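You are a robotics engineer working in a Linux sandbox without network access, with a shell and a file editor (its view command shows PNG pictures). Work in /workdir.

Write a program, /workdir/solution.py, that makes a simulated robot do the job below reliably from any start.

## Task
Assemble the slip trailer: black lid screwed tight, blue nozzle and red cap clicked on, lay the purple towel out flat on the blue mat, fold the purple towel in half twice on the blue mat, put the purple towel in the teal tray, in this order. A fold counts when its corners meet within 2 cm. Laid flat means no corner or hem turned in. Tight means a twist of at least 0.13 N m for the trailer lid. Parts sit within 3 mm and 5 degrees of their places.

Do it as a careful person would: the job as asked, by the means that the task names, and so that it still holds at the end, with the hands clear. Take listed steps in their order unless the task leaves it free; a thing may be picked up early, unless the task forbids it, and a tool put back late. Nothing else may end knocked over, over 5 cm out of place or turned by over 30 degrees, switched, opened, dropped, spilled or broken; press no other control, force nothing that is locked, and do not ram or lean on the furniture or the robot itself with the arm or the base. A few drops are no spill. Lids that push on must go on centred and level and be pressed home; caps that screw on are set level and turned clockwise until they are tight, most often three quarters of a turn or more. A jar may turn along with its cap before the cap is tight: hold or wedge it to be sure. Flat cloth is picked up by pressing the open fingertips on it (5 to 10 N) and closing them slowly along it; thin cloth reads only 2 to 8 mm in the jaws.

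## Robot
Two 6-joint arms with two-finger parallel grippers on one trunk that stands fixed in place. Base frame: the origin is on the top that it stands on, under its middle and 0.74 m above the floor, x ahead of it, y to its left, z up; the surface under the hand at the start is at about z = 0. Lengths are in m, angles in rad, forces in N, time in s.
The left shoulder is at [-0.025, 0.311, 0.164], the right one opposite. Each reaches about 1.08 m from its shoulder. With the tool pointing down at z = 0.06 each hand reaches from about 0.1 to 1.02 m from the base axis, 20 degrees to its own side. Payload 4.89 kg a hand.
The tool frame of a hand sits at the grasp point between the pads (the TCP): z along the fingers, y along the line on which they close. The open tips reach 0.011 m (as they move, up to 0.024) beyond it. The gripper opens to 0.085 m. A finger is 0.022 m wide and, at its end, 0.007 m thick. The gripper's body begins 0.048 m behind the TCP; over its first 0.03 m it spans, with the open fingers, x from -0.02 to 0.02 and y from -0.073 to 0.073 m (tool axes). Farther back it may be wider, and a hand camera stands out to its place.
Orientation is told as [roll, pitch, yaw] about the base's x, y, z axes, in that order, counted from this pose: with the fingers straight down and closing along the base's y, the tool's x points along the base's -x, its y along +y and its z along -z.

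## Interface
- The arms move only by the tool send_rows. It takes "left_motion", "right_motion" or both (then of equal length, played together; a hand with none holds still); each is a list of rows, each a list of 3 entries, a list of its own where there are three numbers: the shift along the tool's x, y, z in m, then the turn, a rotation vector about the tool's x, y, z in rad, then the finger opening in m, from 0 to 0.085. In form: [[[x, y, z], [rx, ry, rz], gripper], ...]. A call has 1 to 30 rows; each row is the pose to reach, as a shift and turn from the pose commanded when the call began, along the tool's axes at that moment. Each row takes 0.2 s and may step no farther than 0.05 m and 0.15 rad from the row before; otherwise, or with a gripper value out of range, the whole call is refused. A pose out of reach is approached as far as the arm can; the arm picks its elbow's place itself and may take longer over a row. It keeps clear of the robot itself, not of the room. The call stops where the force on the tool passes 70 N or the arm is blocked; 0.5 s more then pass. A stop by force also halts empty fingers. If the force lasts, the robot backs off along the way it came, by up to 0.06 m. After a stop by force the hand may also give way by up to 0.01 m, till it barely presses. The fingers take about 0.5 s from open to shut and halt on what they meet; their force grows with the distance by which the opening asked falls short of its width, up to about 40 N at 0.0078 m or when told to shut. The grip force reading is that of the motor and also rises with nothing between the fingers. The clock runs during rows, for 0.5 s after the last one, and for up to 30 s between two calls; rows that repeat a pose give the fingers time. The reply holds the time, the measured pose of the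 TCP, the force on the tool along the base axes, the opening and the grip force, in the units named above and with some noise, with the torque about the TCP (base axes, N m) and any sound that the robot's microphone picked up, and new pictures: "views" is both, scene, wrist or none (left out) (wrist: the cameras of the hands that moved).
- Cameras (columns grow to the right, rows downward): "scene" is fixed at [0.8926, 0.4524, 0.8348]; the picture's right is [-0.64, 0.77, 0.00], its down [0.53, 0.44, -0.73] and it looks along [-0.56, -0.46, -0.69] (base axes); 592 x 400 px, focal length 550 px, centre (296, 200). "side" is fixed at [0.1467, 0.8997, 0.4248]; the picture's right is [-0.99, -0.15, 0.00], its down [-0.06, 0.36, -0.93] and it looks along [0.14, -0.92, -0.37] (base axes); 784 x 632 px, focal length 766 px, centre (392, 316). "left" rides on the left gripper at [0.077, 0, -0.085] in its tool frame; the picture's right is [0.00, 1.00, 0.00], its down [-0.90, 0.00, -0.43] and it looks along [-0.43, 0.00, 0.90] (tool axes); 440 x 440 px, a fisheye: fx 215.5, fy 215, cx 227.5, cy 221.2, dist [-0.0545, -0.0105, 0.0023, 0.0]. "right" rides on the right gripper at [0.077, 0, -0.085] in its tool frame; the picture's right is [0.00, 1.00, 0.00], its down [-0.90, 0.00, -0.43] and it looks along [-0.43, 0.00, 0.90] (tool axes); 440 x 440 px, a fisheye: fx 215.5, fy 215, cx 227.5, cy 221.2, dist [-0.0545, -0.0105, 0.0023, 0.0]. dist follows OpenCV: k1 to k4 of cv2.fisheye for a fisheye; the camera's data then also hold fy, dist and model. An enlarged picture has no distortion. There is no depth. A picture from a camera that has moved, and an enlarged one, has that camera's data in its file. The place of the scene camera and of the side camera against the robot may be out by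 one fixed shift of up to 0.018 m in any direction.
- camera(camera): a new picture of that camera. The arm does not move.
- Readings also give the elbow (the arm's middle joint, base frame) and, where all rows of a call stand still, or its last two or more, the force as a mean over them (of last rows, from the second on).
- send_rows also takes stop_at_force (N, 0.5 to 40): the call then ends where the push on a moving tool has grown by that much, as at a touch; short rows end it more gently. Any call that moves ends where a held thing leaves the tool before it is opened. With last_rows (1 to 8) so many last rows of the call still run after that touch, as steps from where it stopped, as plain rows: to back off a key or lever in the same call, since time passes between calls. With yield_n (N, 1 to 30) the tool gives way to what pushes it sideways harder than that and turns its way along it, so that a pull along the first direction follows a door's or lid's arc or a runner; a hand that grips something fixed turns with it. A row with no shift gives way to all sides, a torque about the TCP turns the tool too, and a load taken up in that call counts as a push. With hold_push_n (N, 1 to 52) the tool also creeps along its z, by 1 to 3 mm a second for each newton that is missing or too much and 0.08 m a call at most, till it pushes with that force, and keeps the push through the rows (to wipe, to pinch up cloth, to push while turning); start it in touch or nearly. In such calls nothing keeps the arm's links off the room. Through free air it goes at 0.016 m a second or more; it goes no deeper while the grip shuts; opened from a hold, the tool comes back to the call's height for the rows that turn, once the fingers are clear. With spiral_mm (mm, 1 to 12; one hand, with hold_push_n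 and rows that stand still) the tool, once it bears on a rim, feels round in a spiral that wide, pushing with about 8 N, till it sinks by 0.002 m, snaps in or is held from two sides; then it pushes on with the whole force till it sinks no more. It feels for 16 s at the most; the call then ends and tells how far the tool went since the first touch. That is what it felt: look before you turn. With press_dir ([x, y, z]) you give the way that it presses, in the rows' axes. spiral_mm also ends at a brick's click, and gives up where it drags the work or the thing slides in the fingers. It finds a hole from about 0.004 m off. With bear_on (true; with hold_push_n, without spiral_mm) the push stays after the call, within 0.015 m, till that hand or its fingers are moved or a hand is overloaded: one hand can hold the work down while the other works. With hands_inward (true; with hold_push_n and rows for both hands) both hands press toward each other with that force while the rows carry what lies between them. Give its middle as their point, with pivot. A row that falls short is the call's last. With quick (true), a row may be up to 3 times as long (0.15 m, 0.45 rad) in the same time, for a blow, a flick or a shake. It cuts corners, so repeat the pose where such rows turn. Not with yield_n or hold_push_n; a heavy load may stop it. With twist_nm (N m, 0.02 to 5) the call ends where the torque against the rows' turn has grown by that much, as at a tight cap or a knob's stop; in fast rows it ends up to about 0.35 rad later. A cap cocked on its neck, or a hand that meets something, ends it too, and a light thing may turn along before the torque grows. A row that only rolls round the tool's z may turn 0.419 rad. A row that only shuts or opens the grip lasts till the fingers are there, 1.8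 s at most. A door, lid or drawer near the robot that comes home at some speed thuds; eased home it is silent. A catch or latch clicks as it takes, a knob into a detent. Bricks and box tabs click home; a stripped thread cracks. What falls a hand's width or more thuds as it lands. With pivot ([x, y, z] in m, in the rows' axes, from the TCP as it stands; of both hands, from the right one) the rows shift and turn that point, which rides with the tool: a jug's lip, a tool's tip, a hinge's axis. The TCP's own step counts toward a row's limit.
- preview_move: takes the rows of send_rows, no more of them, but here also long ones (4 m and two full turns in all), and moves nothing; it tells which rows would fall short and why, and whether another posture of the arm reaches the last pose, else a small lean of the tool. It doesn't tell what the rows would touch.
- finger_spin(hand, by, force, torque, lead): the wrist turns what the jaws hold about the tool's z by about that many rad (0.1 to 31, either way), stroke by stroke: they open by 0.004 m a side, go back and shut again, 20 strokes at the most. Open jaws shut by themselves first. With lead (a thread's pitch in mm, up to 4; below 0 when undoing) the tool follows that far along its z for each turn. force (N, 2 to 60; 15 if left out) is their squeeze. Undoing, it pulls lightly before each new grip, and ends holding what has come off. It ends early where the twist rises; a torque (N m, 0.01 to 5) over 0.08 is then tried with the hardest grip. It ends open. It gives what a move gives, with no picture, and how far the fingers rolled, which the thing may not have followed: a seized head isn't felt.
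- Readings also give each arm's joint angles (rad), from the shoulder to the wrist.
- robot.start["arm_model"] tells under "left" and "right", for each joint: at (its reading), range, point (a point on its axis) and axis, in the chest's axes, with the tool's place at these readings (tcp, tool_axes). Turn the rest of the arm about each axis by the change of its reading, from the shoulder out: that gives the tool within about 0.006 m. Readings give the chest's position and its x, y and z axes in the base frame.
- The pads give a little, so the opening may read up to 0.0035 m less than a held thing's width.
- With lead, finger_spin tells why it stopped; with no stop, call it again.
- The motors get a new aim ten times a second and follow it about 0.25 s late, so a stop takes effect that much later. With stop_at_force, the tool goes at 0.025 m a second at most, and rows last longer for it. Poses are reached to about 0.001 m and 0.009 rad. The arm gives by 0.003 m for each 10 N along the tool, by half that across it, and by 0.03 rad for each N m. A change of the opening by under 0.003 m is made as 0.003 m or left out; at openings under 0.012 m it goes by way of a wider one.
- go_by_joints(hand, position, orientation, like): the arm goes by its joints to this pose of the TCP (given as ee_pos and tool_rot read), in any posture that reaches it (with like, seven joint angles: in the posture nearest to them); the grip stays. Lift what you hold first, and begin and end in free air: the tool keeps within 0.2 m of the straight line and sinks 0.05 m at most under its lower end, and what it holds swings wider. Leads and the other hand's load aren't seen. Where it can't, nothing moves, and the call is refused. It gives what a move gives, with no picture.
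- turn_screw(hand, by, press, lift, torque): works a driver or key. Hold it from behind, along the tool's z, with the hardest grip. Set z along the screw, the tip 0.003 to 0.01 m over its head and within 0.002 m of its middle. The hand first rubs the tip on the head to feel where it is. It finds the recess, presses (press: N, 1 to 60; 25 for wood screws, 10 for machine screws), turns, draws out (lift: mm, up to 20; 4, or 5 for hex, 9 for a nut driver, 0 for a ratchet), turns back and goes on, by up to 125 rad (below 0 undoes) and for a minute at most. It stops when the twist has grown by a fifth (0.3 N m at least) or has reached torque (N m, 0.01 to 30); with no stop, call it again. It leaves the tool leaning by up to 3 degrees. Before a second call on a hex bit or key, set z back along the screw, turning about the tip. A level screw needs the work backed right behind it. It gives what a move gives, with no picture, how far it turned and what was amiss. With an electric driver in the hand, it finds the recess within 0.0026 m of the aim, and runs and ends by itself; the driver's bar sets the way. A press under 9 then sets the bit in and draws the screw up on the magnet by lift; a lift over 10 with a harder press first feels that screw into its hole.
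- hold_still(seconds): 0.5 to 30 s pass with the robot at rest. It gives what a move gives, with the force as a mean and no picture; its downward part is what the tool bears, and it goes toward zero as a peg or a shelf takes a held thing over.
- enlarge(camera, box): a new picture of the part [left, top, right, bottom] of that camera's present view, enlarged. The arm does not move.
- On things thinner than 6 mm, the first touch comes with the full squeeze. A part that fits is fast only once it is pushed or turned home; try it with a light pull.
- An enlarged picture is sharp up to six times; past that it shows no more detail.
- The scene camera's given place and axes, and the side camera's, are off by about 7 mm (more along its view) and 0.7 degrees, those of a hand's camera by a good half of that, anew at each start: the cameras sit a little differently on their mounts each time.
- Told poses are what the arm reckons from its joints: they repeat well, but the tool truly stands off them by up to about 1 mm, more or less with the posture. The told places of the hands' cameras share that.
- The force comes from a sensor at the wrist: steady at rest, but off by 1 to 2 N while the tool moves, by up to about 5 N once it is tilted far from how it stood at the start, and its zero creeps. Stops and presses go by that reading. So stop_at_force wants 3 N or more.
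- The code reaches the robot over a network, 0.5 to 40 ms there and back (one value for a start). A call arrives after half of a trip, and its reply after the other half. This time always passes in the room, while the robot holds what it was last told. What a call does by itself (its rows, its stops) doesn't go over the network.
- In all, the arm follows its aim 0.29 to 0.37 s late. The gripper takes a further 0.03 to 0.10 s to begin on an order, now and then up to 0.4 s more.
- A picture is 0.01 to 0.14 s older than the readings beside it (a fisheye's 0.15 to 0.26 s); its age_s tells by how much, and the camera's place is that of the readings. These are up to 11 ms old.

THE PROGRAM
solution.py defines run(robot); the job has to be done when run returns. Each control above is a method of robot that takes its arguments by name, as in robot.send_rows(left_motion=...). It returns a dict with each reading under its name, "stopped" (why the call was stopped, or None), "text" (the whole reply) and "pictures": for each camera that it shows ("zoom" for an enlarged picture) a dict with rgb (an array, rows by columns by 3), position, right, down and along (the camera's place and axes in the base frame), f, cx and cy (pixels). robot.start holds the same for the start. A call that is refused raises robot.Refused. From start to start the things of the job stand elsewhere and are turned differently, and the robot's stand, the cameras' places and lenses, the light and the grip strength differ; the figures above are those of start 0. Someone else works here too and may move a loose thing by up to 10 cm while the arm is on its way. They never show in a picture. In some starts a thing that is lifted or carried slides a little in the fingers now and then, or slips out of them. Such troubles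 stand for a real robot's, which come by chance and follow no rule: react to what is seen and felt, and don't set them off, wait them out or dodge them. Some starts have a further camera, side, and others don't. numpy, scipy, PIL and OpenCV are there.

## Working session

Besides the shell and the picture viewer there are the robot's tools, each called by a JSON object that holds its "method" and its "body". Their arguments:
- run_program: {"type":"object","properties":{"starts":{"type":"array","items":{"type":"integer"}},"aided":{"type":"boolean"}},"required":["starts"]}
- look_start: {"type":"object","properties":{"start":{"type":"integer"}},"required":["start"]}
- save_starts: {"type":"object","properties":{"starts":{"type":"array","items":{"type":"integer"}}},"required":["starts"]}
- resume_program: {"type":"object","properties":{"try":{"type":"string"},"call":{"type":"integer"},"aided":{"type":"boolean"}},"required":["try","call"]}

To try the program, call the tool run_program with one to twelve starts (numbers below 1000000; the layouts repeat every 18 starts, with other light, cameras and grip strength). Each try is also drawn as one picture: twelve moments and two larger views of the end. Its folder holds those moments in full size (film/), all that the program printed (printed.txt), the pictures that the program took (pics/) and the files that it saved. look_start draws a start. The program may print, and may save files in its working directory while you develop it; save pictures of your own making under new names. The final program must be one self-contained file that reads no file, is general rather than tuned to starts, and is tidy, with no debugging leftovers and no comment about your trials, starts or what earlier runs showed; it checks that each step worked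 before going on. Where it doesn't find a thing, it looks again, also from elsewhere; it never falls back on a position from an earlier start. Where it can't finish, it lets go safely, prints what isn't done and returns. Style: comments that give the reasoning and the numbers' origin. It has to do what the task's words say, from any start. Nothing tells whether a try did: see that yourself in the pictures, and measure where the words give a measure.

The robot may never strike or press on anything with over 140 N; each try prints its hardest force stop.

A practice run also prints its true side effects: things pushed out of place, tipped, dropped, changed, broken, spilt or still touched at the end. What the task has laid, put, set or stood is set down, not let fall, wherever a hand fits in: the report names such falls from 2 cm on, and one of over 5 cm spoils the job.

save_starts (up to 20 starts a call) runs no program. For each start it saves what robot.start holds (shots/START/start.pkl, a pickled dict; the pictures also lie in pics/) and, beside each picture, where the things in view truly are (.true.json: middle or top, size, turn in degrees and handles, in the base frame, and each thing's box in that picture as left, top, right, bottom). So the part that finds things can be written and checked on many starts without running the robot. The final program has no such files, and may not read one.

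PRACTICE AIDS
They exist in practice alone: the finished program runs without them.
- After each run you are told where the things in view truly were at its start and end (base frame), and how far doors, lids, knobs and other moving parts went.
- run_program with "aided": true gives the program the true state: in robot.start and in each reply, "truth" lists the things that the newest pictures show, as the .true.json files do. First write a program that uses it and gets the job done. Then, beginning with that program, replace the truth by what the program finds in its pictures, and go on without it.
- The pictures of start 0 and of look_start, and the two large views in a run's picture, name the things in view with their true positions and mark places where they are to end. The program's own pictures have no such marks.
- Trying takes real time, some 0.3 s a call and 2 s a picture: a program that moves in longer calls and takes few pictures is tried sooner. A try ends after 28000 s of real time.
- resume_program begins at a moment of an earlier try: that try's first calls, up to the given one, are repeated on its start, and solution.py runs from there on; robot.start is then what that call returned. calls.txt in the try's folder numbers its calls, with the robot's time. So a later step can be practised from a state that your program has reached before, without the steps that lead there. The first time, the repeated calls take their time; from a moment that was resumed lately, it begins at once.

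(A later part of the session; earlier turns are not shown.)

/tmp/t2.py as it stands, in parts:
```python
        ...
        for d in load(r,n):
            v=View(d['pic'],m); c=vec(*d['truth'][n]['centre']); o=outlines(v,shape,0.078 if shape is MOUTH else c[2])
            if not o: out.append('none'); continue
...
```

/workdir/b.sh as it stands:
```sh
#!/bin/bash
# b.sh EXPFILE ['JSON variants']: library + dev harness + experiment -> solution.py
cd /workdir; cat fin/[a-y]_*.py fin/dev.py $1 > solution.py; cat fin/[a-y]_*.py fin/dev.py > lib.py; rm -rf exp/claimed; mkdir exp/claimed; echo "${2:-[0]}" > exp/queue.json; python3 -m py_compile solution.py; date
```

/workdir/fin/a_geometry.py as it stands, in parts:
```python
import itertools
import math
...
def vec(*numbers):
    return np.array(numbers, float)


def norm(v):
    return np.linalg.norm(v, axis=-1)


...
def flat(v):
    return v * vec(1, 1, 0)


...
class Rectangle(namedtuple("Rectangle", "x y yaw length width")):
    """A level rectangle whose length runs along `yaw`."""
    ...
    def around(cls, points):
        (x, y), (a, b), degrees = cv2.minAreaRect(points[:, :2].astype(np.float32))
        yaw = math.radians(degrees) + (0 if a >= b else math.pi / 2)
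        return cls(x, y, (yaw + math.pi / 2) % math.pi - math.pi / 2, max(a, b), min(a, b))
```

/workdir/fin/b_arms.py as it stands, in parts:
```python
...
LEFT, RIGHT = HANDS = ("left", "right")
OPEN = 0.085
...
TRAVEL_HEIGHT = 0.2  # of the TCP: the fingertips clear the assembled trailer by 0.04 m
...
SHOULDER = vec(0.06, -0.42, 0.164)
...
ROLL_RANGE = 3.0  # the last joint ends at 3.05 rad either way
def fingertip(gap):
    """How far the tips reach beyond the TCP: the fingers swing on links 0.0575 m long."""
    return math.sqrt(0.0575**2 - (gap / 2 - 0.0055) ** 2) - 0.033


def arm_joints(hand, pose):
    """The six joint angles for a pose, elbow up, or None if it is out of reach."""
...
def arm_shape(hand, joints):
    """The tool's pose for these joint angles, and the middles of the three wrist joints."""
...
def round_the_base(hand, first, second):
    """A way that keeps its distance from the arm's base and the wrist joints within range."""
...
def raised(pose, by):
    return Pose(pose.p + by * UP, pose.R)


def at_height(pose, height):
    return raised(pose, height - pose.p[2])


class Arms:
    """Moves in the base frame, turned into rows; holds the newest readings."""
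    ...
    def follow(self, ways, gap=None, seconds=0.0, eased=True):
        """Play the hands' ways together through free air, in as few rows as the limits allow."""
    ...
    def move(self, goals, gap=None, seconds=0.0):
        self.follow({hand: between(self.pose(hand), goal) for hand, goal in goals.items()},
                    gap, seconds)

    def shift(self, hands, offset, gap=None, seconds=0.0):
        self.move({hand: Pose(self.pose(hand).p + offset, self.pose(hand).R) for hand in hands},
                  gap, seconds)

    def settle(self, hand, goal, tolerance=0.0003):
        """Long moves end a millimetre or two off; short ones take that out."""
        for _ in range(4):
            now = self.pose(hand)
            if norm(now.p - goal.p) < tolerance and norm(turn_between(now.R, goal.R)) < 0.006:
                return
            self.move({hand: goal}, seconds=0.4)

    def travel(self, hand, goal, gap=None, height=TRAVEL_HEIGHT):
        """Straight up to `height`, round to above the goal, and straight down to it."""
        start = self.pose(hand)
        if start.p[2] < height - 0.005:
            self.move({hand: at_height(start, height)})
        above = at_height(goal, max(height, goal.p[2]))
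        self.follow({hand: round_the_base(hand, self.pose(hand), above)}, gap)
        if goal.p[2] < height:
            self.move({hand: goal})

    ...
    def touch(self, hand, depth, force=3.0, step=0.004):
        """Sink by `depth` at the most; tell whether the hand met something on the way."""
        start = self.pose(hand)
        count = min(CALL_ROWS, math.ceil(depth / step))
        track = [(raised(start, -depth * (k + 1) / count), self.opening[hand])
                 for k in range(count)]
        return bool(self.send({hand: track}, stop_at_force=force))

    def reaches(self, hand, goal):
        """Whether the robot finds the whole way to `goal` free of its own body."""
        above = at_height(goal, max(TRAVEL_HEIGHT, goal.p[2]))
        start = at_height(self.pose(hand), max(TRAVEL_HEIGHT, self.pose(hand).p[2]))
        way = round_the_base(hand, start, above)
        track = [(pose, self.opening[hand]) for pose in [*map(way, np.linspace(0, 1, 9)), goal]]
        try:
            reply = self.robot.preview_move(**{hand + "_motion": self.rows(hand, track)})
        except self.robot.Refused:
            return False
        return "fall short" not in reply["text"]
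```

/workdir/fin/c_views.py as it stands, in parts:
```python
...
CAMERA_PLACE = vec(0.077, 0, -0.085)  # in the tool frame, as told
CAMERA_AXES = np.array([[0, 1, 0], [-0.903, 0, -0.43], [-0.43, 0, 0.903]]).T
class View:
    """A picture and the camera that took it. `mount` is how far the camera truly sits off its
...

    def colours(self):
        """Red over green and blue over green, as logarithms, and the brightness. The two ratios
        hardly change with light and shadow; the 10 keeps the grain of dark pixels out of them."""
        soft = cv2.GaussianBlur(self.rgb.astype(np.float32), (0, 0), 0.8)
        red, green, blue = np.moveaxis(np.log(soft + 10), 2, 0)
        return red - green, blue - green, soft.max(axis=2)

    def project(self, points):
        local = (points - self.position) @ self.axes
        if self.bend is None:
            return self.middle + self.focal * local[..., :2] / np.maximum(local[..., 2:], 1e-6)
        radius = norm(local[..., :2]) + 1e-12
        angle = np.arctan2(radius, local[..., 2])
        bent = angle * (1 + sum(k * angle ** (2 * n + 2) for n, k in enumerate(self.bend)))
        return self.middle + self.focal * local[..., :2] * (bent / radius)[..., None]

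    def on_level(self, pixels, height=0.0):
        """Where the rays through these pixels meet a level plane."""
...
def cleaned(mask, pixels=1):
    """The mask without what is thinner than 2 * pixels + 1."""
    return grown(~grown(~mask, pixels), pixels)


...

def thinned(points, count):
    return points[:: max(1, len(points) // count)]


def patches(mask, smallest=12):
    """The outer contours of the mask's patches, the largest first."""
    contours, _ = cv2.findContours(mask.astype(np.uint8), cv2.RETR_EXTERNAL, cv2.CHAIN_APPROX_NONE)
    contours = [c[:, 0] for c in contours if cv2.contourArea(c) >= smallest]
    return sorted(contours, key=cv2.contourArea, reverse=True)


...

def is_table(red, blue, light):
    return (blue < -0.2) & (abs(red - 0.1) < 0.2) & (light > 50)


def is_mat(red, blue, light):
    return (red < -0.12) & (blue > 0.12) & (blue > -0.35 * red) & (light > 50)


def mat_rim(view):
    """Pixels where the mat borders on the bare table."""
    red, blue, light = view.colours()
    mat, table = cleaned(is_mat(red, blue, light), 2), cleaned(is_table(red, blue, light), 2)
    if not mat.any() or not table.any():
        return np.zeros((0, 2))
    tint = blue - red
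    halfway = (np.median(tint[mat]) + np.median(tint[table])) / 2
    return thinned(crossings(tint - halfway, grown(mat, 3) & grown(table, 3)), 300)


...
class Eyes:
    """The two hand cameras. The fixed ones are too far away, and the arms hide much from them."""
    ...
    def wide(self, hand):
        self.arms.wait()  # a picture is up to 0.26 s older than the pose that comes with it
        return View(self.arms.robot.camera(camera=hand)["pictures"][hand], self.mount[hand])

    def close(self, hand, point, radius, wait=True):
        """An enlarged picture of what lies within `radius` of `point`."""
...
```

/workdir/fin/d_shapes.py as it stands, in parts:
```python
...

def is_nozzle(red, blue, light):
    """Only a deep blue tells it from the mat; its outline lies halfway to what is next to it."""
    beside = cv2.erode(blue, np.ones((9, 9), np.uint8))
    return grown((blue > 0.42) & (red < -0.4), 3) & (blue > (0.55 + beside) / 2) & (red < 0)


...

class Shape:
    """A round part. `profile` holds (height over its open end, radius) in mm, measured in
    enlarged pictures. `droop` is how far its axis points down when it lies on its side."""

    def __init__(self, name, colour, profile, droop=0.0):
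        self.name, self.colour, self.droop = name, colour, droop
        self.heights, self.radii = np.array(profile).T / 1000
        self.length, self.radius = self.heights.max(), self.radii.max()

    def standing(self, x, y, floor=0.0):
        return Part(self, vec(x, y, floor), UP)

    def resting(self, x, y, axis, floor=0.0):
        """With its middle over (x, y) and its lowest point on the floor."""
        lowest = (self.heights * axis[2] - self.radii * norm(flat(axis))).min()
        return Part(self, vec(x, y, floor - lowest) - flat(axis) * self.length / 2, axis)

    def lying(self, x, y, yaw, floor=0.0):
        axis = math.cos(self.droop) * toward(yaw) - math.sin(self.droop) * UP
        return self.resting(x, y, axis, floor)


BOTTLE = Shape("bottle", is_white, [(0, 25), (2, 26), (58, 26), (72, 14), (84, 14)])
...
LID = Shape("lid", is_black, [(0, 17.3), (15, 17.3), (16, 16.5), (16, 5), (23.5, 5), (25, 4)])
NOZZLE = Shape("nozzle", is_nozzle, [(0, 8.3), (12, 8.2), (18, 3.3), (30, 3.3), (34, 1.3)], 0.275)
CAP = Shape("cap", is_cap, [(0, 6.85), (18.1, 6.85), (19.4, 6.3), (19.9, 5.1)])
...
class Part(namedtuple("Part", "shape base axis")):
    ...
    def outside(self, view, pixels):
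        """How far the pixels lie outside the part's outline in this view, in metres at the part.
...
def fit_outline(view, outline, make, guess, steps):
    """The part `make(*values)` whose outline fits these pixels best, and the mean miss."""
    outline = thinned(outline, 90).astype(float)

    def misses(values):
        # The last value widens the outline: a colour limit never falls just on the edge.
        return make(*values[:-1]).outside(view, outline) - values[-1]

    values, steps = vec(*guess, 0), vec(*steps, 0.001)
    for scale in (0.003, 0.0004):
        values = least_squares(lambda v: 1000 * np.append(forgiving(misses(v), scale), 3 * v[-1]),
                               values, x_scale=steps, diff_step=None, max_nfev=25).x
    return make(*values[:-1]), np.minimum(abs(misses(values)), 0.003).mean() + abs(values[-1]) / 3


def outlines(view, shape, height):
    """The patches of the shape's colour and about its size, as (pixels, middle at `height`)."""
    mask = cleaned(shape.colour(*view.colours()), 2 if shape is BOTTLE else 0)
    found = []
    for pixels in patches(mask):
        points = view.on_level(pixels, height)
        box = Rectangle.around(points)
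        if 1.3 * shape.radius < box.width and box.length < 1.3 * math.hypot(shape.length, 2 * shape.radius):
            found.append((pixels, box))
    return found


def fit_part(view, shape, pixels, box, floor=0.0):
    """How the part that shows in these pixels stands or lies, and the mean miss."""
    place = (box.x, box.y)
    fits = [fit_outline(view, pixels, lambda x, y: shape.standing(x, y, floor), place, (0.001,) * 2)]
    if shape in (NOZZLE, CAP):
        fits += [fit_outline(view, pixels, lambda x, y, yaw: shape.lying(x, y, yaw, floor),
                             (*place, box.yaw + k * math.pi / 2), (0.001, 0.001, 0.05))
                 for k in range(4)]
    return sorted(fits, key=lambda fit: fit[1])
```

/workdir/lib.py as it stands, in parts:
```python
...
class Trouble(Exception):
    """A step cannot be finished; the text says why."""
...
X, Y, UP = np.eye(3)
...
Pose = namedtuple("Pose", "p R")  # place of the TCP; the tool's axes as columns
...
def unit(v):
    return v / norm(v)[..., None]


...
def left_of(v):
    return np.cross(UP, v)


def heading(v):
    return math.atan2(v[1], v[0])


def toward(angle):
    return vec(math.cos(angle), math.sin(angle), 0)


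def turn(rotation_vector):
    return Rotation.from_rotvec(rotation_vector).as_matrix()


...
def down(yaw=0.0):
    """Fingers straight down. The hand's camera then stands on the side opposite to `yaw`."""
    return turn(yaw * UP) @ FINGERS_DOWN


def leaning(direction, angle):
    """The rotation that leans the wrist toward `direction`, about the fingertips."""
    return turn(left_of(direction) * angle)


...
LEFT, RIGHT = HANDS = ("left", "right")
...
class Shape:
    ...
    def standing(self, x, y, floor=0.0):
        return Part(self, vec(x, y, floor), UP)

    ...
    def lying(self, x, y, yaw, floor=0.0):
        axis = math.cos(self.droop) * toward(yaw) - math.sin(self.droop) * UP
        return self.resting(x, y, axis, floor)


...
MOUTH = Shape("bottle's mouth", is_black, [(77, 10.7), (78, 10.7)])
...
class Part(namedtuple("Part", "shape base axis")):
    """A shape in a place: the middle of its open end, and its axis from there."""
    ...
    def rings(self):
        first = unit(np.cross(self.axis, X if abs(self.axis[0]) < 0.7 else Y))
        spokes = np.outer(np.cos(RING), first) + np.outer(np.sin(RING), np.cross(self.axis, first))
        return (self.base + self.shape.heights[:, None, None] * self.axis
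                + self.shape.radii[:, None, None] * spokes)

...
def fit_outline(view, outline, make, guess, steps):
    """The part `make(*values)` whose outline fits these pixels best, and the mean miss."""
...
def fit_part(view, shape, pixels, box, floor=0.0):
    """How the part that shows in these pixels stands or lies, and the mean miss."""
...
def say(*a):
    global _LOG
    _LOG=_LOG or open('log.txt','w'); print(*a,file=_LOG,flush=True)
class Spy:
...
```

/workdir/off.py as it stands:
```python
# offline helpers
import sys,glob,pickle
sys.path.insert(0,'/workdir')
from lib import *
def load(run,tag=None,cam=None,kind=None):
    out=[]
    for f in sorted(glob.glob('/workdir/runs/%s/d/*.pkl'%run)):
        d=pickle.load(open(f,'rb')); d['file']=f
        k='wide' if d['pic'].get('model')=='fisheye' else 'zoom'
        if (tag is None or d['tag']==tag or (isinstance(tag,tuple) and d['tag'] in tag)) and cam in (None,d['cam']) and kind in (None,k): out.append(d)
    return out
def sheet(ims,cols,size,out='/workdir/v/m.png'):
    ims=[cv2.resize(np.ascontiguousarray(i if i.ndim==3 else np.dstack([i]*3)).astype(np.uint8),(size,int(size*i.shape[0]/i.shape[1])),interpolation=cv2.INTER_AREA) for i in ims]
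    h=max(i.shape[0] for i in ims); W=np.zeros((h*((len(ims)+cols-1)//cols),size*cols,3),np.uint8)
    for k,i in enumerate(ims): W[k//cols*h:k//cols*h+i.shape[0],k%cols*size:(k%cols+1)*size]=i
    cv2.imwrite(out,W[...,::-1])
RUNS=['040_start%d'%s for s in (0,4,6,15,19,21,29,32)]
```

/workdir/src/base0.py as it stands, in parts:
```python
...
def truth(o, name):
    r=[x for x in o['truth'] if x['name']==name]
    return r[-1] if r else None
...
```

View /workdir/v/m.png

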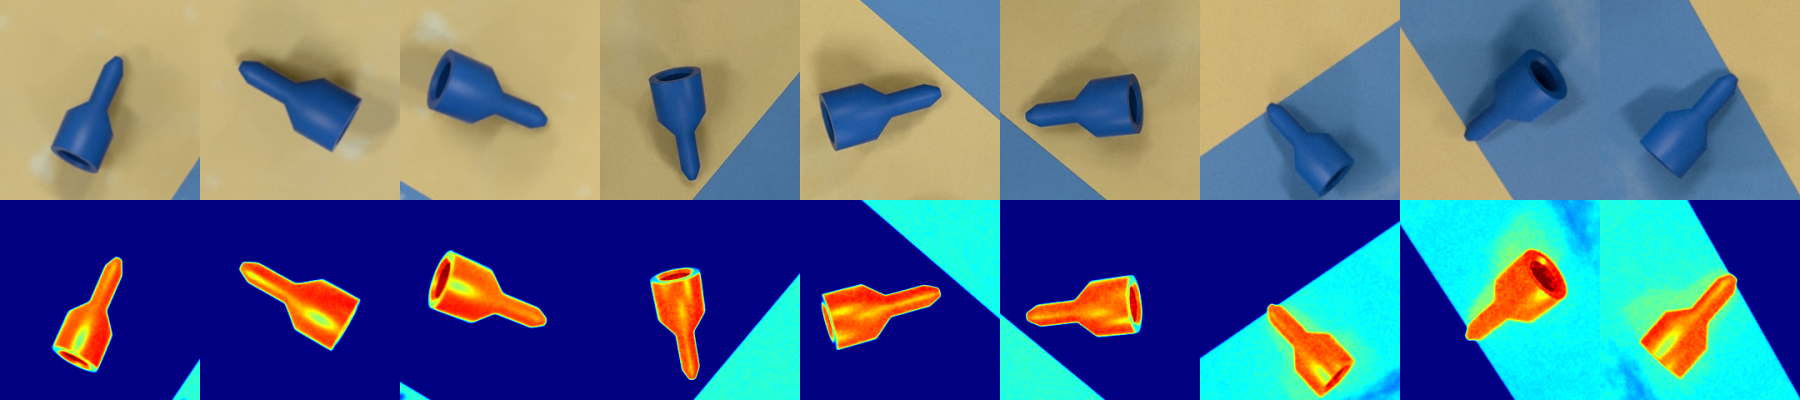

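```bash
cd /workdir; python3 - <<'E'
s=open('fin/c_views.py').read()
a=s.index('    def colours(self)'); b=s.index('    def project')
s=s[:a]+'''    @functools.cached_property
    def colours(self):
        """Red over green and blue over green, as logarithms, and the brightness. The two ratios
        hardly change with light and shadow; the 10 keeps the grain of dark pixels out of them."""
        soft = cv2.GaussianBlur(self.rgb.astype(np.float32), (0, 0), 0.8)
        red, green, blue = np.moveaxis(np.log(soft + 10), 2, 0)
        return red - green, blue - green, soft.max(axis=2)

    @functools.cached_property
    def ground(self):
        """For each pixel, the place on the table that lies behind it."""
        rows, columns = np.indices(self.rgb.shape[:2])
        return self.on_level(np.stack([columns, rows], -1))

'''+s[b:]
s=s.replace('''def is_table(red, blue, light):
''','''def is_table(view):
    red, blue, light = view.colours
''').replace('''def is_mat(red, blue, light):
''','''def is_mat(view):
    red, blue, light = view.colours
''').replace('''    red, blue, light = view.colours()
    mat, table = cleaned(is_mat(red, blue, light), 2), cleaned(is_table(red, blue, light), 2)
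''','''    red, blue, _ = view.colours
    mat, table = cleaned(is_mat(view), 2), cleaned(is_table(view), 2)
''').replace('''def mat_rim(view):''','''def is_tray(view):
    red, blue, light = view.colours
    return (red < -0.35) & (abs(blue) < -0.25 * red) & (blue < 0.2) & (light > 30)


def is_towel(view):
    red, blue, light = view.colours
    return (red > 0.03) & (blue > 0.18) & (blue > 0.75 * red) & (light > 30)


def mat_rim(view):''')
open('fin/c_views.py','w').write(s)
s=open('fin/a_geometry.py').read().replace('import itertools','import functools\nimport itertools'); open('fin/a_geometry.py','w').write(s)
s=open('fin/d_shapes.py').read()
a=s.index('def is_nozzle'); b=s.index('class Shape')
s=s[:a]+'''def is_nozzle(view, mat):
    """On the table any blue will do; in front of the mat it has to be a deeper one."""
    red, blue, light = view.colours
    over_mat = mat.outside(view.ground) < 0.0015 + 2 * view.position[2] / view.focal[0]
    bare = over_mat & is_mat(view)
    mat_blue = np.median(blue[bare]) if bare.sum() > 5000 else 0.28
    mask = (blue > np.where(over_mat, mat_blue + 0.14, 0.12)) & (red < -0.4 * blue) & (light > 25)
    return ~cleaned(~(mask & ~is_tray(view)), 1)


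def is_cap(view, mat):
    red, blue, _ = view.colours
    return (red > 0.65) & (blue < 0.15)


def is_black(view, mat):
    light = view.colours[2]
    return light < 0.4 * np.percentile(light, 70)


def is_white(view, mat):
    red, blue, light = view.colours
    table = is_table(view)
    table_blue = np.median(blue[table]) if table.any() else -0.35
    return cleaned((blue > 0.62 * table_blue) & (blue < 0.08) & (abs(red) < 0.12)
                   & (light > 0.6 * np.percentile(light, 70)), 2)


'''+s[b:]
a=s.index('def outlines'); b=s.index('def fit_part')
s=s[:a]+'''def outlines(view, shape, mat, height):
    """The patches of the shape's colour and about its size, as (pixels, box at `height`)."""
    found = []
    longest = 1.3 * math.hypot(shape.length - shape.heights[0], 2 * shape.radius)
    for pixels in patches(shape.colour(view, mat)):
        box = Rectangle.around(view.on_level(pixels, height))
        if 1.3 * shape.radius < box.width and box.length < longest:
            found.append((pixels, box))
    return found


'''+s[b:]
s=s.replace("x_scale=steps, diff_step=None, max_nfev=25","x_scale=steps, max_nfev=25")
open('fin/d_shapes.py','w').write(s)
t=open('/tmp/t2.py').read().replace("outlines(v,shape,","outlines(v,shape,sh,"); open('/tmp/t2.py','w').write(t)
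E
./b.sh exp/f1.py; python3 - < /tmp/t2.py | grep -E "nozzle"; python3 - <<'E'
from off import *
CAL=pickle.load(open('v/cal.pkl','rb')); ims=[]
SH={'slip trailer bottle':BOTTLE,'trailer lid':LID,'trailer nozzle':NOZZLE,'nozzle cap':CAP}
for r in RUNS:
    D=load(r,'cal',RIGHT,'wide')[-3:]+load(r,'survey'); line=[]
    for k,d in enumerate(D):
        v=View(d['pic'],CAL[r]); M=d['truth']['blue mat']['top']; mat=Rectangle(M[0],M[1],0,.48,.55)
        for n,shape in SH.items():
            c=vec(*d['truth'][n]['centre'])
            for px,box in outlines(v,shape,mat,c[2]):
                if not(0<box.x<M[0]+.33 and -.72<box.y<M[1]+.3): continue
                e=norm(flat(box.centre-c))
                line.append(n.split()[-1][0]+('%d'%(1e3*e) if e<0.02 else '!(%.2f,%.2f)'%(box.x,box.y)))
        line.append('|')
    print(r,' '.join(line))
E
```

```text
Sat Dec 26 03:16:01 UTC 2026
    nozzle  -0.3   1.6 y -75 e0.14/1.73 |  -0.1   1.6 y -75 e0.19/1.65 |  -0.3   1.6 y -74 e0.10/1.51
    nozzle  -0.3  -0.9 y -82 e0.16/1.70 |   0.3  -0.4 y -82 e0.23/1.56 |  -0.0  -1.0 y -82 e0.13/1.56
    nozzle  -0.5   0.7 y 155 e0.13/1.70 |  -0.3   0.5 y 154 e0.11/1.64 |  -0.1   0.8 y 155 e0.13/1.67
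    nozzle  -0.2   0.4 y-173 e0.16/1.78 |   0.1   0.3 y-173 e0.14/1.79 |   0.1   0.5 y-172 e0.15/1.70
    nozzle  -0.7  -1.4 y -86 e0.20/1.63 |  -0.6  -1.3 y -85 e0.19/1.56 |  -1.0  -1.1 y -86 e0.11/1.56
    nozzle   1.6   1.1 y  51 e0.15/1.58 |   2.0   0.9 y  52 e0.14/1.73 |   1.2   0.9 y  51 e0.11/1.68
    nozzle  -0.0  -1.5 y -98 e0.23/1.59
    nozzle  -0.4   1.2 y -64 e0.18/1.78
040_start0 b0 b!(0.05,-0.03) l2 n3 c0 | b6 b!(0.05,-0.03) l2 n3 c1 | b3 l1 n5 c0 | b2 l!(0.63,-0.47) l1 n4 c0 | b4 l2 n3 c1 | b3 l1 n4 c0 |
040_start4 b4 l6 n1 c1 | b1 l2 n1 c1 | b1 l4 n2 n!(0.30,0.03) c1 | b1 n0 c0 | b2 l1 n0 c0 | b1 n0 c1 |
040_start6 b1 b!(0.07,-0.02) l1 n4 c1 | b8 l5 n3 c2 | b5 l1 n4 | b2 l1 n2 c1 | l6 n1 c2 | b2 l1 n1 c1 |
040_start15 l5 n4 c0 | b8 l2 n3 c0 | b8 l6 n3 c1 | l11 n4 c1 | b9 l1 n3 c1 | n2 c1 |
040_start19 b1 l4 n1 c1 | b5 l0 n1 c0 | b3 l3 n3 c0 | b3 l6 n1 c1 | b4 l1 n1 c0 | b1 l11 l!(0.51,-0.18) n1 c0 |
040_start21 b1 l3 n0 c1 | b3 l0 n1 c1 | b2 l2 n2 c1 | b1 l2 n0 c1 | b2 l1 n0 c1 | b2 l1 l!(0.50,-0.18) n1 c0 |
040_start29 b8 b!(0.57,0.39) l3 n1 c3 | b1 l3 n1 c2 | b8 l1 n2 c1 | b6 l2 c0 | b2 l2 l!(0.31,-0.17) n1 c1 | b5 l1 n2 c1 |
040_start32 b4 l4 n11 | b3 l1 n7 c1 | b3 l3 n9 | b2 l12 | b3 l2 n4 c0 | b1 l2 |
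```

```bash
cd /workdir; python3 - <<'E'
s=open('fin/b_arms.py').read()
a=s.index('    def reaches')
s=s[:a]+'''    def reaches(self, hand, goal, height=TRAVEL_HEIGHT):
        """Whether the robot finds the whole of travel()'s way clear of its own body."""
        way = round_the_base(hand, at_least(self.pose(hand), height), at_least(goal, height))
        track = [(pose, self.opening[hand]) for pose in [*map(way, np.linspace(0, 1, 9)), goal]]
        try:
            reply = self.robot.preview_move(**{hand + "_motion": self.rows(hand, track)})
        except self.robot.Refused:
            return False
        return "fall short" not in reply["text"]


'''
s=s.replace('''def at_height(pose, height):
    return raised(pose, height - pose.p[2])
''','''def at_least(pose, height):
    return raised(pose, max(0.0, height - pose.p[2]))
''').replace('''            self.move({hand: at_height(start, height)})
        above = at_height(goal, max(height, goal.p[2]))
        self.follow({hand: round_the_base(hand, self.pose(hand), above)}, gap)
''','''            self.move({hand: at_least(start, height)})
        self.follow({hand: round_the_base(hand, self.pose(hand), at_least(goal, height))}, gap)
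''')
open('fin/b_arms.py','w').write(s)
E
cat > fin/e_table.py <<'E'
# ---------------------------------------------------------------------------------------------
# What stands on the table, and how much room it leaves the hand
# ---------------------------------------------------------------------------------------------

PARKED = {LEFT: Pose(vec(0.38, 0.55, 0.35), down()), RIGHT: Pose(vec(0.45, -0.5, 0.33), down())}
ROBOT_FEET = vec([0.02, 0, 0.05], [0.06, -0.42, 0.08], [0.06, 0.42, 0.08])  # x, y, radius
TRAY_HEIGHT, HEAP_HEIGHT = 0.04, 0.075


def hand_balls(gap):
    """Balls (x, y, z, radius) in the tool frame that cover fingers, links, body and camera.
    The first four are the fingertips."""
    tip, half = fingertip(gap), gap / 2
    balls = [(x, side * (half + 0.0035), tip - 0.004, 0.005) for x in (-0.007, 0.007) for side in (-1, 1)]
    for side in (-1, 1):
        balls += [(0, side * (half + 0.005), tip - 0.02, 0.011),
                  (0, side * (half + 0.014), tip - 0.042, 0.015),
                  (0, side * (0.047 + 0.12 * gap), -0.065, 0.019)]
    balls += [(0, 0, z, 0.038) for z in (-0.11, -0.15, -0.19)]
    return np.array(balls + [(0, 0, -0.065, 0.022), (*CAMERA_PLACE, 0.024)])


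class Table:
    """The things seen so far, and the ways of the right hand among them."""

    def __init__(self, arms, eyes):
        self.arms, self.eyes = arms, eyes
        self.mat = self.tray = None
        self.heap = np.zeros((0, 3))  # points on the towel's outline
        self.parts = {}  # shape -> Part, for those that stand or lie on the table
        self.trailer_top = BOTTLE.length

    def holds(self, point):
        """Whether a point is in the working area: the mat, and the table to its right."""
        return (0 < point[0] < self.mat.corner(1, 0)[0] + 0.1
                and -0.72 < point[1] < self.mat.corner(0, 1)[1] + 0.02
                and (norm(ROBOT_FEET[:, :2] - point[:2]) > ROBOT_FEET[:, 2] + 0.02).all())

    def obstacles(self, without=None):
        """Upright cylinders (x, y, radius, top). Two huge ones stand for the crowded bench
        beyond the mat and for the laundry to its left."""
        far = 50.0
        found = [(x, y, radius, 0.1 if y else 1.0) for x, y, radius in ROBOT_FEET]
        found += [(self.mat.corner(1, 0)[0] + 0.1 + far, 0, far, 0.2),
                  (0.4, self.mat.corner(0, 1)[1] + 0.03 + far, far, 0.12)]
        found += [(x, y, 0.02, HEAP_HEIGHT) for x, y, _ in self.heap]
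        if self.tray:
            found += [(*self.tray.corner(*side)[:2], 0.004, TRAY_HEIGHT)
                      for s in np.linspace(-1, 1, 30) for side in ((s, 1), (s, -1), (1, s), (-1, s))]
        for shape, part in self.parts.items():
            if shape is without:
                continue
            x, y, z = part.centre
            if shape is BOTTLE:
                found += [(x, y, 0.027, 0.066), (x, y, 0.018, 0.088), (x, y, 0.009, self.trailer_top)]
            else:
                found += [(x, y, max(shape.radius, shape.length / 2), z + shape.length / 2)]
        return np.array(found)

    @staticmethod
    def room(pose, gap, obstacles):
        """The least distance of the right hand and wrist from anything; below zero if the pose
        collides, or if the arm would be folded, stretched or twisted to near its limits."""
        joints = arm_joints(RIGHT, pose)
        if (joints is None or not 0.45 < joints[2] < 2.72 or math.sin(joints[4]) < 0.45
                or abs(joints[5]) > ROLL_RANGE):
            return -1.0
        balls = hand_balls(gap)
        middles = np.vstack([pose.p + balls[:, :3] @ pose.R.T, arm_shape(RIGHT, joints)[1]])
        radii = np.append(balls[:, 3], [0.065] * 3)
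        beside = norm(middles[:, None, :2] - obstacles[:, :2]) - obstacles[:, 2]
        above = middles[:, None, 2] - obstacles[:, 3]
        nearest = np.hypot(np.maximum(beside, 0), np.maximum(above, 0)).min(axis=1)
        # The table cannot have been moved, so only the wrist keeps its distance from it.
        return min((nearest - radii).min(), (middles[-3:, 2] - radii[-3:]).min(),
                   (middles[4:, 2] - radii[4:]).min() + 0.02)

    def go(self, poses, gap=None, without=None, tries=12):
        """Take the right hand to the first of these poses that it can get to, and return that.

        It goes as low as is safe, so that a part which slips out of the fingers falls little."""
        obstacles = self.obstacles(without)
        for goal in itertools.islice(poses, tries):
            heights = []
            for height in (0.07, 0.12, 0.16, 0.2, 0.28):
                way = round_the_base(RIGHT, at_least(self.arms.pose(RIGHT), height), at_least(goal, height))
                if all(self.room(way(s), gap or 0.04, obstacles) > 0.02 for s in np.linspace(0, 1, 25)):
                    heights.append(height)
            for height in sorted({*heights[:1], *heights[-1:]}) or [0.28]:
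                if self.arms.reaches(RIGHT, goal, height):
                    self.arms.travel(RIGHT, goal, gap, height)
                    return goal
        raise Trouble("the right hand finds no way there")

    def joint_travel(self, pose):
        now, then = arm_joints(RIGHT, self.arms.pose(RIGHT)), arm_joints(RIGHT, pose)
        return 0.0 if now is None else abs(then - now).max()

    def look_down(self, point, height=0.14, yaws=None, slant=0.0, gap=None):
        """Bring the right camera above `point`, or `slant` short of it, or as near as it can go."""
        outward, obstacles = unit(flat(point - SHOULDER)), self.obstacles()
        place = CAMERA_PLACE + CAMERA_AXES @ self.eyes.mount[RIGHT][:3]
        options = []
        for yaw, aside, lift in itertools.product(yaws or np.radians(np.arange(0, 360, 20)),
                                                  (0, 0.04, 0.08, 0.12), (0, 0.05)):
            camera = flat(point) - slant * toward(yaw) + aside * outward
            pose = Pose(camera - flat(down(yaw) @ place) + (height + lift) * UP, down(yaw))
            if self.room(pose, gap or self.arms.opening[RIGHT], obstacles) > 0.012:
                options.append((60 * aside + 10 * lift + 0.3 * self.joint_travel(pose), pose))
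        return self.go(best_first(options), gap)

    # -- finding things --

    def find_mat(self, hand):
        """Look at the table from high up, from another place each time, till the mat is seen."""
        for x, y in ((0.47, 0.1), (0.55, 0.2), (0.4, 0.0)):
            self.arms.travel(hand, Pose(vec(x, y, 0.36), down()), OPEN)
            view = self.eyes.wide(hand)
            for pixels in patches(cleaned(is_mat(view), 2), 5000)[:1]:
                box = Rectangle.around(view.on_level(pixels))
                if 0.3 < box.width and box.length < 0.8:
                    if abs(box.yaw) > math.pi / 4:  # its first side is to be the one along x
                        box = Rectangle(box.x, box.y, box.yaw % math.pi - math.pi / 2, box.width, box.length)
                    self.mat = box
                    return view
        raise Trouble("the blue mat is not to be seen")

    def calibrate(self, hand, views):
        mount, mat, miss = calibrate(views, self.mat)
        if miss > 0.5:
            raise Trouble(f"the {hand} camera's views of the mat do not agree")
        self.eyes.mount[hand], self.mat = mount, mat

    def note_tray(self, view):
        for pixels in patches(cleaned(is_tray(view), 1), 2000):
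            box = Rectangle.around(view.on_level(cv2.convexHull(pixels)[:, 0], TRAY_HEIGHT))
            if self.holds(box.centre) and 0.18 < box.width and box.length < 0.34:
                self.tray = box
                return True
        return False

    def note_heap(self, view):
        for pixels in patches(cleaned(is_towel(view), 1), 1000):
            points = view.on_level(thinned(pixels, 30), 0.02)
            if self.holds(points.mean(axis=0)):
                self.heap = np.vstack([points, (points + points.mean(axis=0)) / 2])
                return

    def sightings(self, view, shape):
        """Where this view shows something of the shape's colour and size."""
        boxes = [box for _, box in outlines(view, shape, self.mat, shape.length / 3 if shape is not BOTTLE else 0.045)]
        bottle = self.parts.get(BOTTLE) if shape is not BOTTLE else None
        return [box.centre for box in boxes if self.holds(box.centre)
                and not (bottle and bottle.outside(view, view.project(box.centre + shape.length / 3 * UP)[None])[0] < 0)]

    def note_things(self, view):
        """Bring the places of the tray and the loose parts up to date from a wide view."""
        self.note_tray(view)
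        for shape in list(self.parts):
            places = self.sightings(view, shape)
            if len(places) == 1 and norm(places[0] - flat(self.parts[shape].centre)) > 0.015:
                self.parts[shape] = shape.standing(*places[0][:2])

    def search_views(self):
        """Views that between them cover the working area, the strip beside the mat first."""
        side = self.mat.corner(0, -1)[1]
        for x, y, yaw in ((0.42, side - 0.08, 0.0), (0.55, side - 0.12, 1.3), (0.36, side, -1.3),
                          (0.5, self.mat.y, 0.0), (0.5, -0.55, 0.0), (0.3, self.mat.y, 1.3)):
            try:
                self.go([Pose(vec(x, y, 0.3), down(yaw))], OPEN if self.arms.gap(RIGHT) < 0.005 else None)
            except Trouble:
                continue
            yield self.eyes.wide(RIGHT)


def best_first(options):
    return [pose for _, pose in sorted(options, key=lambda option: option[0])]


E
cat > fin/f_trailer.py <<'E'
# ---------------------------------------------------------------------------------------------
# Assembling the slip trailer
# ---------------------------------------------------------------------------------------------

# Heights of each part's open end over the table: when it first meets the trailer, and when home.
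MEETS = {LID: 0.084, NOZZLE: 0.095, CAP: 0.120}
HOME = {LID: 0.070, NOZZLE: 0.086, CAP: 0.104}
GRIP_HEIGHT = {BOTTLE: 0.04, LID: 0.003, NOZZLE: 0.005, CAP: 0.008}  # of the tips, on an upright part
COMPLIANCE = 0.00047  # m by which arm and pads give for each newton along the tool

# Standing a part up: it is picked with the wrist leaning toward its closed end, and put down with
# the wrist leaning 70 degrees the other way, where the gripper's body is 12 mm from the table.
# That leaves it 12 to 19 degrees from upright, and it topples only from 35 degrees on.
PICK_LEAN = {NOZZLE: -0.30, CAP: -0.14}
PICK_STATION = {NOZZLE: 0.012, CAP: 0.015}  # of the pads' middle: the open end then stands out
STAND_LEAN = math.radians(70)


def grip_pose(point, yaw, gaps, lean=0.0, roll=0.0, lowest=0.001):
    """The pose with `point` on the tool's axis and the fingertips' lowest corner at `lowest`."""
    R = leaning(toward(yaw), lean) @ leaning(left_of(toward(yaw)), roll) @ down(yaw)
    corner = min(fingertip(gap) * R[2, 2] - 0.011 * abs(R[2, 0]) - (gap / 2 + 0.007) * abs(R[2, 1])
                 for gap in gaps)
    return Pose(point + R[:, 2] * (lowest - corner - point[2]) / R[2, 2], R)


def gaps_for(shape):
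    """The opening with which to go down round a part, and the one at which it is held."""
    return 2 * shape.radius + 0.016, 2 * shape.radius


def upright_grip(part, yaw, lean=0.0):
    height = part.base[2] + GRIP_HEIGHT[part.shape]
    return grip_pose(flat(part.base) + (height + 0.008) * UP, yaw, gaps_for(part.shape), lean, lowest=height)


def stand_up_grip(part):
    shape = part.shape
    return grip_pose(part.base + PICK_STATION[shape] * part.axis, heading(-part.axis),
                     gaps_for(shape), PICK_LEAN[shape], lowest=floor_under(part) + 0.001)


def floor_under(part):
    return part.rings()[..., 2].min()


YAWS = np.radians(np.arange(0, 360, 15))


class Assembly:
    def __init__(self, table):
        self.table, self.arms, self.eyes = table, table.arms, table.eyes

    # -- looking --

    def examine(self, shape, point):
        """A close look at what may be the part; None if it is not."""
        table = self.table
        for _ in range(3):
            table.look_down(point, gap=OPEN)
            table.note_things(self.eyes.wide(RIGHT))
            part = self.fit(shape, point)
            if part or shape not in table.parts or norm(flat(table.parts[shape].centre - point)) < 0.015:
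                break
            point = flat(table.parts[shape].centre)
        if part and shape is CAP:
            part = self.orient_cap(part)
        return part

    def fit(self, shape, point):
        view = self.eyes.close(RIGHT, flat(point) + 0.01 * UP, 0.045, wait=False)
        fits = [fit_part(view, shape, *found)[0] for found in outlines(view, shape, self.table.mat, 0.01)]
        part, miss = min(fits, key=lambda fit: fit[1], default=(None, 1))
        say('fit', shape.name, part and (part.centre, part.axis), miss)
        return part if miss < 0.0007 else None

    def orient_cap(self, cap):
        """The cap's two ends have the same outline, so look at one: the open end has a dark hole."""
        if not cap.upright:
            yaw = heading(cap.axis)
            self.table.look_down(cap.centre, yaws=[yaw, yaw + math.pi], slant=0.12)
        view = self.eyes.close(RIGHT, cap.centre, 0.03)
        seen = cap.axis * np.sign(cap.axis @ (view.position - cap.centre))
        end = Part(CAP, cap.centre + seen * CAP.length / 2, -seen)
        rim = end.rings()[0] - end.base
        light = view.colours[2]
        inner, outer = (np.median(sample(light, view.project(end.base + share * rim))) for share in (0.15, 0.78))
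        say('cap end', inner, outer, seen @ unit(view.position - cap.centre))
        axis = -seen if inner < 0.7 * outer else seen
        return Part(CAP, cap.centre - axis * CAP.length / 2, axis)

    def find(self, shape):
        """The loose part: where it was last seen, or else wherever a search turns it up."""
        table = self.table

        def places():
            if shape in table.parts:
                yield flat(table.parts[shape].centre)
            for view in table.search_views():
                table.note_things(view)
                yield from table.sightings(view, shape)

        for point in places():
            try:
                part = self.examine(shape, point)
            except Trouble as trouble:
                say('examine', trouble)
                continue
            if part:
                table.parts[shape] = part
                return part
        raise Trouble(f"the {shape.name} is nowhere to be seen")

    def find_bottle(self, lidded):
        """The bottle's axis to a few tenths of a millimetre, from straight above its dark mouth or
        its lid: seen from there, an error in height makes none in place."""
        table = self.table
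        shape, floor = (LID, HOME[LID]) if lidded else (MOUTH, 0.0)

        def places():
            if BOTTLE in table.parts:
                yield flat(table.parts[BOTTLE].base)
            for view in table.search_views():
                yield from table.sightings(view, BOTTLE)

        for point in places():
            for _ in range(4):
                table.look_down(point, table.trailer_top + 0.055)
                view = self.eyes.close(RIGHT, point + 0.08 * UP, 0.04)
                fits = [fit_outline(view, pixels, lambda x, y: shape.standing(x, y, floor), box[:2], (0.001,) * 2)
                        for pixels, box in outlines(view, shape, table.mat, 0.08)]
                part, miss = min(fits, key=lambda fit: fit[1], default=(None, 1))
                say('bottle', part and part.base, miss, 'nadir', view.position)
                if miss < 0.0012:
                    last, point = point, flat(part.base)
                    table.parts[BOTTLE] = BOTTLE.standing(*point[:2])
                    if norm(point - last) < 0.003:
                        return point
                    continue
                moved = table.sightings(self.eyes.wide(RIGHT), BOTTLE)
                if not moved:
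                    break
                point = min(moved, key=lambda place: norm(place - point))
                table.parts[BOTTLE] = BOTTLE.standing(*point[:2])
        raise Trouble("the bottle is nowhere to be seen")

    # -- picking up and putting down --

    def pick(self, part, grips, gap=None):
        """Close on the part in the first of these poses that the arm can take."""
        arms, (wide, width) = self.arms, gaps_for(part.shape)
        gap = gap or wide
        hover = self.table.go((raised(grip, 0.03) for grip in grips
                               if arms.reaches(RIGHT, grip, 0.16)), gap, part.shape)
        arms.settle(RIGHT, hover, 0.0005)
        if arms.touch(RIGHT, 0.027, force=5):
            arms.shift([RIGHT], 0.03 * UP)
            raise Trouble(f"the fingers met something on the way down to the {part.shape.name}")
        arms.settle(RIGHT, raised(hover, -0.03))
        # In small steps, so that the pads do not flick the light part away.
        arms.grip([RIGHT], *np.arange(gap - 0.004, width - 0.004, -0.0032), 0, 0)
        if not 0.7 * width < arms.gap(RIGHT) < 1.25 * max(width, part.shape.length):
            raise Trouble(f"the fingers missed the {part.shape.name}")
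        del self.table.parts[part.shape]

    def unload(self):
        """Take the push off before the fingers open, or the hand would lurch down."""
        for _ in range(3):
            if self.arms.load(RIGHT) < 2.5:
                return
            self.arms.shift([RIGHT], COMPLIANCE * (self.arms.load(RIGHT) - 1) * UP, seconds=0.4)

    def let_go(self, shape):
        self.unload()
        held = self.arms.gap(RIGHT)
        self.arms.grip([RIGHT], *(held + vec(0, 0.003, 0.006, 0.01, 0.016, 0.016)))

    def put_down(self, part, poses):
        """Set the held part on the table in the first of the (pose, part there) that can be reached."""
        arms = self.arms
        hovers = [raised(pose, 0.02) for pose, _ in poses]
        hover = self.table.go(hovers, without=part.shape)
        arms.settle(RIGHT, hover, 0.001)
        arms.touch(RIGHT, 0.026, step=0.002)
        self.table.parts[part.shape] = next(there for (_, there), option in zip(poses, hovers) if option is hover)
        self.let_go(part.shape)
        now = arms.pose(RIGHT)
        arms.move({RIGHT: Pose(now.p - 0.045 * now.R[:, 2] + 0.005 * UP, now.R)}, seconds=1.2)

    def spots(self, near, without):
        """Places with room all round for the upright hand, the nearest to `near` first."""
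        table, obstacles = self.table, self.table.obstacles(without)
        grid = [vec(x, y, 0) for x in np.arange(0.3, 0.62, 0.04) for y in np.arange(-0.3, 0.2, 0.04)]
        free = [spot for spot in grid if norm(flat(spot - SHOULDER)) > 0.33
                and abs(table.mat.outside(spot)) > 0.025
                and (norm(obstacles[:, :2] - spot[:2]) - obstacles[:, 2]).min() > 0.09]
        return sorted(free, key=lambda spot: norm(spot - flat(near)))

    def stand_up(self, part):
        table, shape = self.table, part.shape
        obstacles, gaps = table.obstacles(shape), gaps_for(shape)
        grip, options = stand_up_grip(part), []
        for spot, yaw in itertools.product(self.spots(part.centre, shape), YAWS):
            pose = grip_pose(spot + 0.011 * UP, yaw, gaps, STAND_LEAN)
            if table.room(pose, gaps[0], obstacles) > 0.025:
                joints = abs(arm_joints(RIGHT, pose) - arm_joints(RIGHT, grip))
                there = shape.standing(*(pose.p + pose.R[:, 2] * fingertip(gaps[1]))[:2])
                options.append((joints.max() + 3 * norm(pose.p - grip.p), (pose, there)))
        if not options:
            raise Trouble(f"there is no room to stand the {shape.name} up")
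        self.pick(part, [grip])
        self.put_down(part, best_first(options))

    def any_grips(self, part):
        """Grips that only have to carry the part: (pose, opening), the plainest first."""
        shape, options = part.shape, []
        obstacles, (wide, width) = self.table.obstacles(shape), gaps_for(shape)
        leans = (0, -0.3, 0.3, -0.55, 0.55)
        if part.upright:
            grips = [(abs(lean), upright_grip(part, yaw, lean), wide) for yaw in YAWS for lean in leans]
        else:
            # Gripped askew, a round part turns in between the pads by itself.
            grips, thick = [], shape.heights[1]
            for end, skew, lean, roll in itertools.product((0, math.pi), (0, -0.3, 0.3, -0.55, 0.55),
                                                           leans, (0, -0.15, 0.15)):
                yaw = heading(part.axis) + end + skew
                gap = width + 0.012 + thick * abs(math.sin(skew))
                point = part.base + thick / 2 * part.axis - 0.01 * lean * toward(yaw)
                grips.append((abs(lean) + 1.5 * abs(skew) + 3 * abs(roll),
                              grip_pose(point, yaw, (gap, width), lean, roll, floor_under(part) + 0.001), gap))
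        for cost, pose, gap in grips:
            room = self.table.room(pose, gap, obstacles)
            if room > 0.002:
                options.append((cost - 50 * min(room, 0.015) + 0.03 * self.table.joint_travel(pose), (pose, gap)))
        return best_first(options)

    def bring_out(self, part):
        """Carry a part from where the hand is cramped to where it has room."""
        table, shape = self.table, part.shape
        grip, gap = next(((grip, gap) for grip, gap in self.any_grips(part)[:40]
                          if self.arms.reaches(RIGHT, grip, 0.16)), (None, None))
        if grip is None:
            raise Trouble(f"the {shape.name} lies where the hand cannot get at it")
        obstacles, options = table.obstacles(shape), []
        middle = flat(part.centre)
        if not part.upright:  # the pads will have turned it square to them
            askew = math.asin(part.axis @ grip.R[:, 1])
            square = unit(part.axis - math.sin(askew) * flat(grip.R[:, 1]))
            part = shape.lying(*middle[:2], heading(square))
        for spot, yaw in itertools.product(self.spots(part.centre, shape)[:25], YAWS):
            spin = turn(yaw * UP)
            pose = Pose(spot + spin @ (grip.p - middle), spin @ grip.R)
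            there = Part(shape, spot + spin @ (part.base - middle), spin @ part.axis)
            if table.room(pose, gap, obstacles) > 0.02 and (part.upright or self.can_stand_up(there, obstacles, 0.025)):
                joints = abs(arm_joints(RIGHT, pose) - arm_joints(RIGHT, grip))
                options.append((joints.max() + 3 * norm(spot - middle), (pose, there)))
        if not options:
            raise Trouble(f"there is no free place for the {shape.name}")
        self.pick(part, [grip], gap)
        self.put_down(part, best_first(options))

    def can_stand_up(self, part, obstacles, margin):
        return self.table.room(stand_up_grip(part), gaps_for(part.shape)[0], obstacles) > margin

    def take_upright(self, shape):
        """Get the part into the upright hand, open end down; tell how far that lies below the TCP."""
        table = self.table
        for _ in range(6):
            part = self.find(shape)
            obstacles = table.obstacles(shape)
            if part.upright:
                rooms = [(table.room(grip, gaps_for(shape)[0], obstacles), grip)
                         for grip in (upright_grip(part, yaw) for yaw in YAWS)]
                grips = best_first([(0.2 * table.joint_travel(grip) - 100 * min(room, 0.03), grip)
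                                    for room, grip in rooms if room > 0.008])
                grips = [grip for grip in grips[:8] if self.arms.reaches(RIGHT, grip, 0.16)]
                if grips:
                    self.pick(part, grips)
                    return self.arms.pose(RIGHT).p[2] - part.base[2]
            elif self.can_stand_up(part, obstacles, 0.012) and self.arms.reaches(RIGHT, stand_up_grip(part), 0.16):
                self.stand_up(part)
                continue
            self.bring_out(part)
        raise Trouble(f"the {shape.name} will not stand up")


E
python3 - <<'E'
s=open('/workdir/fin/c_views.py').read()
s=s.replace('''def thinned(''','''def sample(image, pixels):
    """The image's values at these places."""
    columns, rows = np.moveaxis(np.round(pixels).astype(int), -1, 0)
    return image[rows.clip(0, image.shape[0] - 1), columns.clip(0, image.shape[1] - 1)]


def thinned(''')
open('/workdir/fin/c_views.py','w').write(s)
E
cat > fin/y_survey.py <<'E'
def survey(table):
    """Find the mat, calibrate both cameras on its edges, and note what stands where."""
    arms, eyes = table.arms, table.eyes
    arms.travel(RIGHT, PARKED[RIGHT], OPEN)
    views = [table.find_mat(LEFT)]
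    for along, across, height, yaw in ((0.4, -0.4, 0.25, 1.5), (0.1, 0.3, 0.15, 1.5), (0.5, -0.3, 0.17, -1.5)):
        arms.travel(LEFT, Pose(table.mat.corner(along, across) + height * UP, down(yaw)), height=0.15)
        views.append(eyes.wide(LEFT))
    table.calibrate(LEFT, views)
    overview = View(views[0].picture, eyes.mount[LEFT])
    table.note_heap(overview)
    arms.travel(LEFT, PARKED[LEFT])

    # The right hand does the fine work, so it also sees one corner from close by, from three sides.
    corner = table.mat.corner(1, -1)
    ahead = heading(corner - SHOULDER)
    views = []
    for yaw in (ahead + 2.0, ahead, ahead - 2.0):
        arms.travel(RIGHT, Pose(corner + 0.06 * toward(yaw) + 0.15 * UP, down(yaw)), height=0.15)
        views += [eyes.wide(RIGHT), eyes.close(RIGHT, corner, 0.08, wait=False)]
    high = list(itertools.islice(table.search_views(), 1))
    table.calibrate(RIGHT, views + high)
    for view in (overview, View(high[0].picture, eyes.mount[RIGHT])):
        table.note_tray(view)
        for shape in (BOTTLE, LID, NOZZLE, CAP):
            for place in table.sightings(view, shape)[:1]:
                table.parts[shape] = shape.standing(*place[:2])


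E
cat > exp/f2.py <<'E'
def tr(r,*names):
    return [(n[-6:],r.truth[n]['centre'],r.truth[n]['yaw'],r.truth[n]['tilt']) for n in names if n in r.truth]
NAME={LID:'trailer lid',NOZZLE:'trailer nozzle',CAP:'nozzle cap',BOTTLE:'slip trailer bottle'}
def run(robot):
    r=Spy(robot); a=Arms(r); e=Eyes(a); T=Table(a,e); A=Assembly(T); h=RIGHT
    try:
        survey(T); say('SURVEY',T.mat,T.tray,{s.name:p.centre for s,p in T.parts.items()},e.mount)
        for shape in (LID,NOZZLE,CAP):
            r.tag=shape.name
            drop=A.take_upright(shape); e.close(h,a.pose(h).p+0.015*a.pose(h).R[:,2],0.035); say('HELD',a.pose(h).p,tr(r,NAME[shape]))
            B=A.find_bottle(shape is not LID); R=a.pose(h).R; say('BOTTLE',B,tr(r,NAME[BOTTLE]))
            hover=Pose(B+(MEETS[shape]+drop+0.008)*UP,R)
            a.move({h:at_least(hover,a.pose(h).p[2])}); a.move({h:hover}); a.settle(h,hover,0.0002)
            e.close(h,B+MEETS[shape]*UP,0.035); say('HOVER',a.pose(h).p,tr(r,NAME[shape]))
            a.touch(h,0.04,force=4,step=0.002); z=lambda:1e3*(a.pose(h).p[2]-drop); log=['touch %.1f'%z()]
            if shape is LID:
                for k in range(4):
                    q=arm_joints(h,a.pose(h)); p0=a.pose(h)
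                    if k:
                        A.unload(); p0=a.pose(h); a.grip([h],0.047,0.047)
                        a.follow({h:lambda s:Pose(p0.p,turn(UP*s*(q[5]+2.7))@p0.R)},eased=False); a.grip([h],0.038,0,0)
                    q=arm_joints(h,a.pose(h)); n=max(1,int((2.7-q[5])/0.25))
                    a.reply=r.send_rows(right_motion=[[[0,0,0],[0,0,0.25*(i+1)],0] for i in range(n)],hold_push_n=15 if k==0 else 40,twist_nm=0.18)
                    log.append('q %.1f->%.1f z %.1f T %.2f %s'%(q[5],arm_joints(h,a.pose(h))[5],z(),a.reply['right_torque'][2],bool(a.reply['stopped'])))
                    if a.reply['stopped']:
                        a.reply=r.send_rows(right_motion=[[[0,0,0],[0,0,0.1*(i+1)],0] for i in range(3)],hold_push_n=40,twist_nm=0.4); log.append('T %.2f'%a.reply['right_torque'][2]); break
            else:
                for k in range(26):
                    a.shift([h],-0.0015*UP); log.append('%.1f:%.0f%s'%(z(),a.load(h),'CLICK' if 'click' in a.reply['text'] else ''))
                    if a.load(h)>36: break
            A.let_go(shape); a.shift([h],0.03*UP,OPEN); e.close(h,B+MEETS[shape]*UP,0.04)
            T.trailer_top=HOME[shape]+shape.length
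            print(shape.name,'t',a.reply['time'],' '.join(log),tr(r,NAME[shape],NAME[BOTTLE]))
    except Exception: print(traceback.format_exc()[-700:])
E
./b.sh exp/f2.py
```

```text
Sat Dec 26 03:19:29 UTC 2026
```

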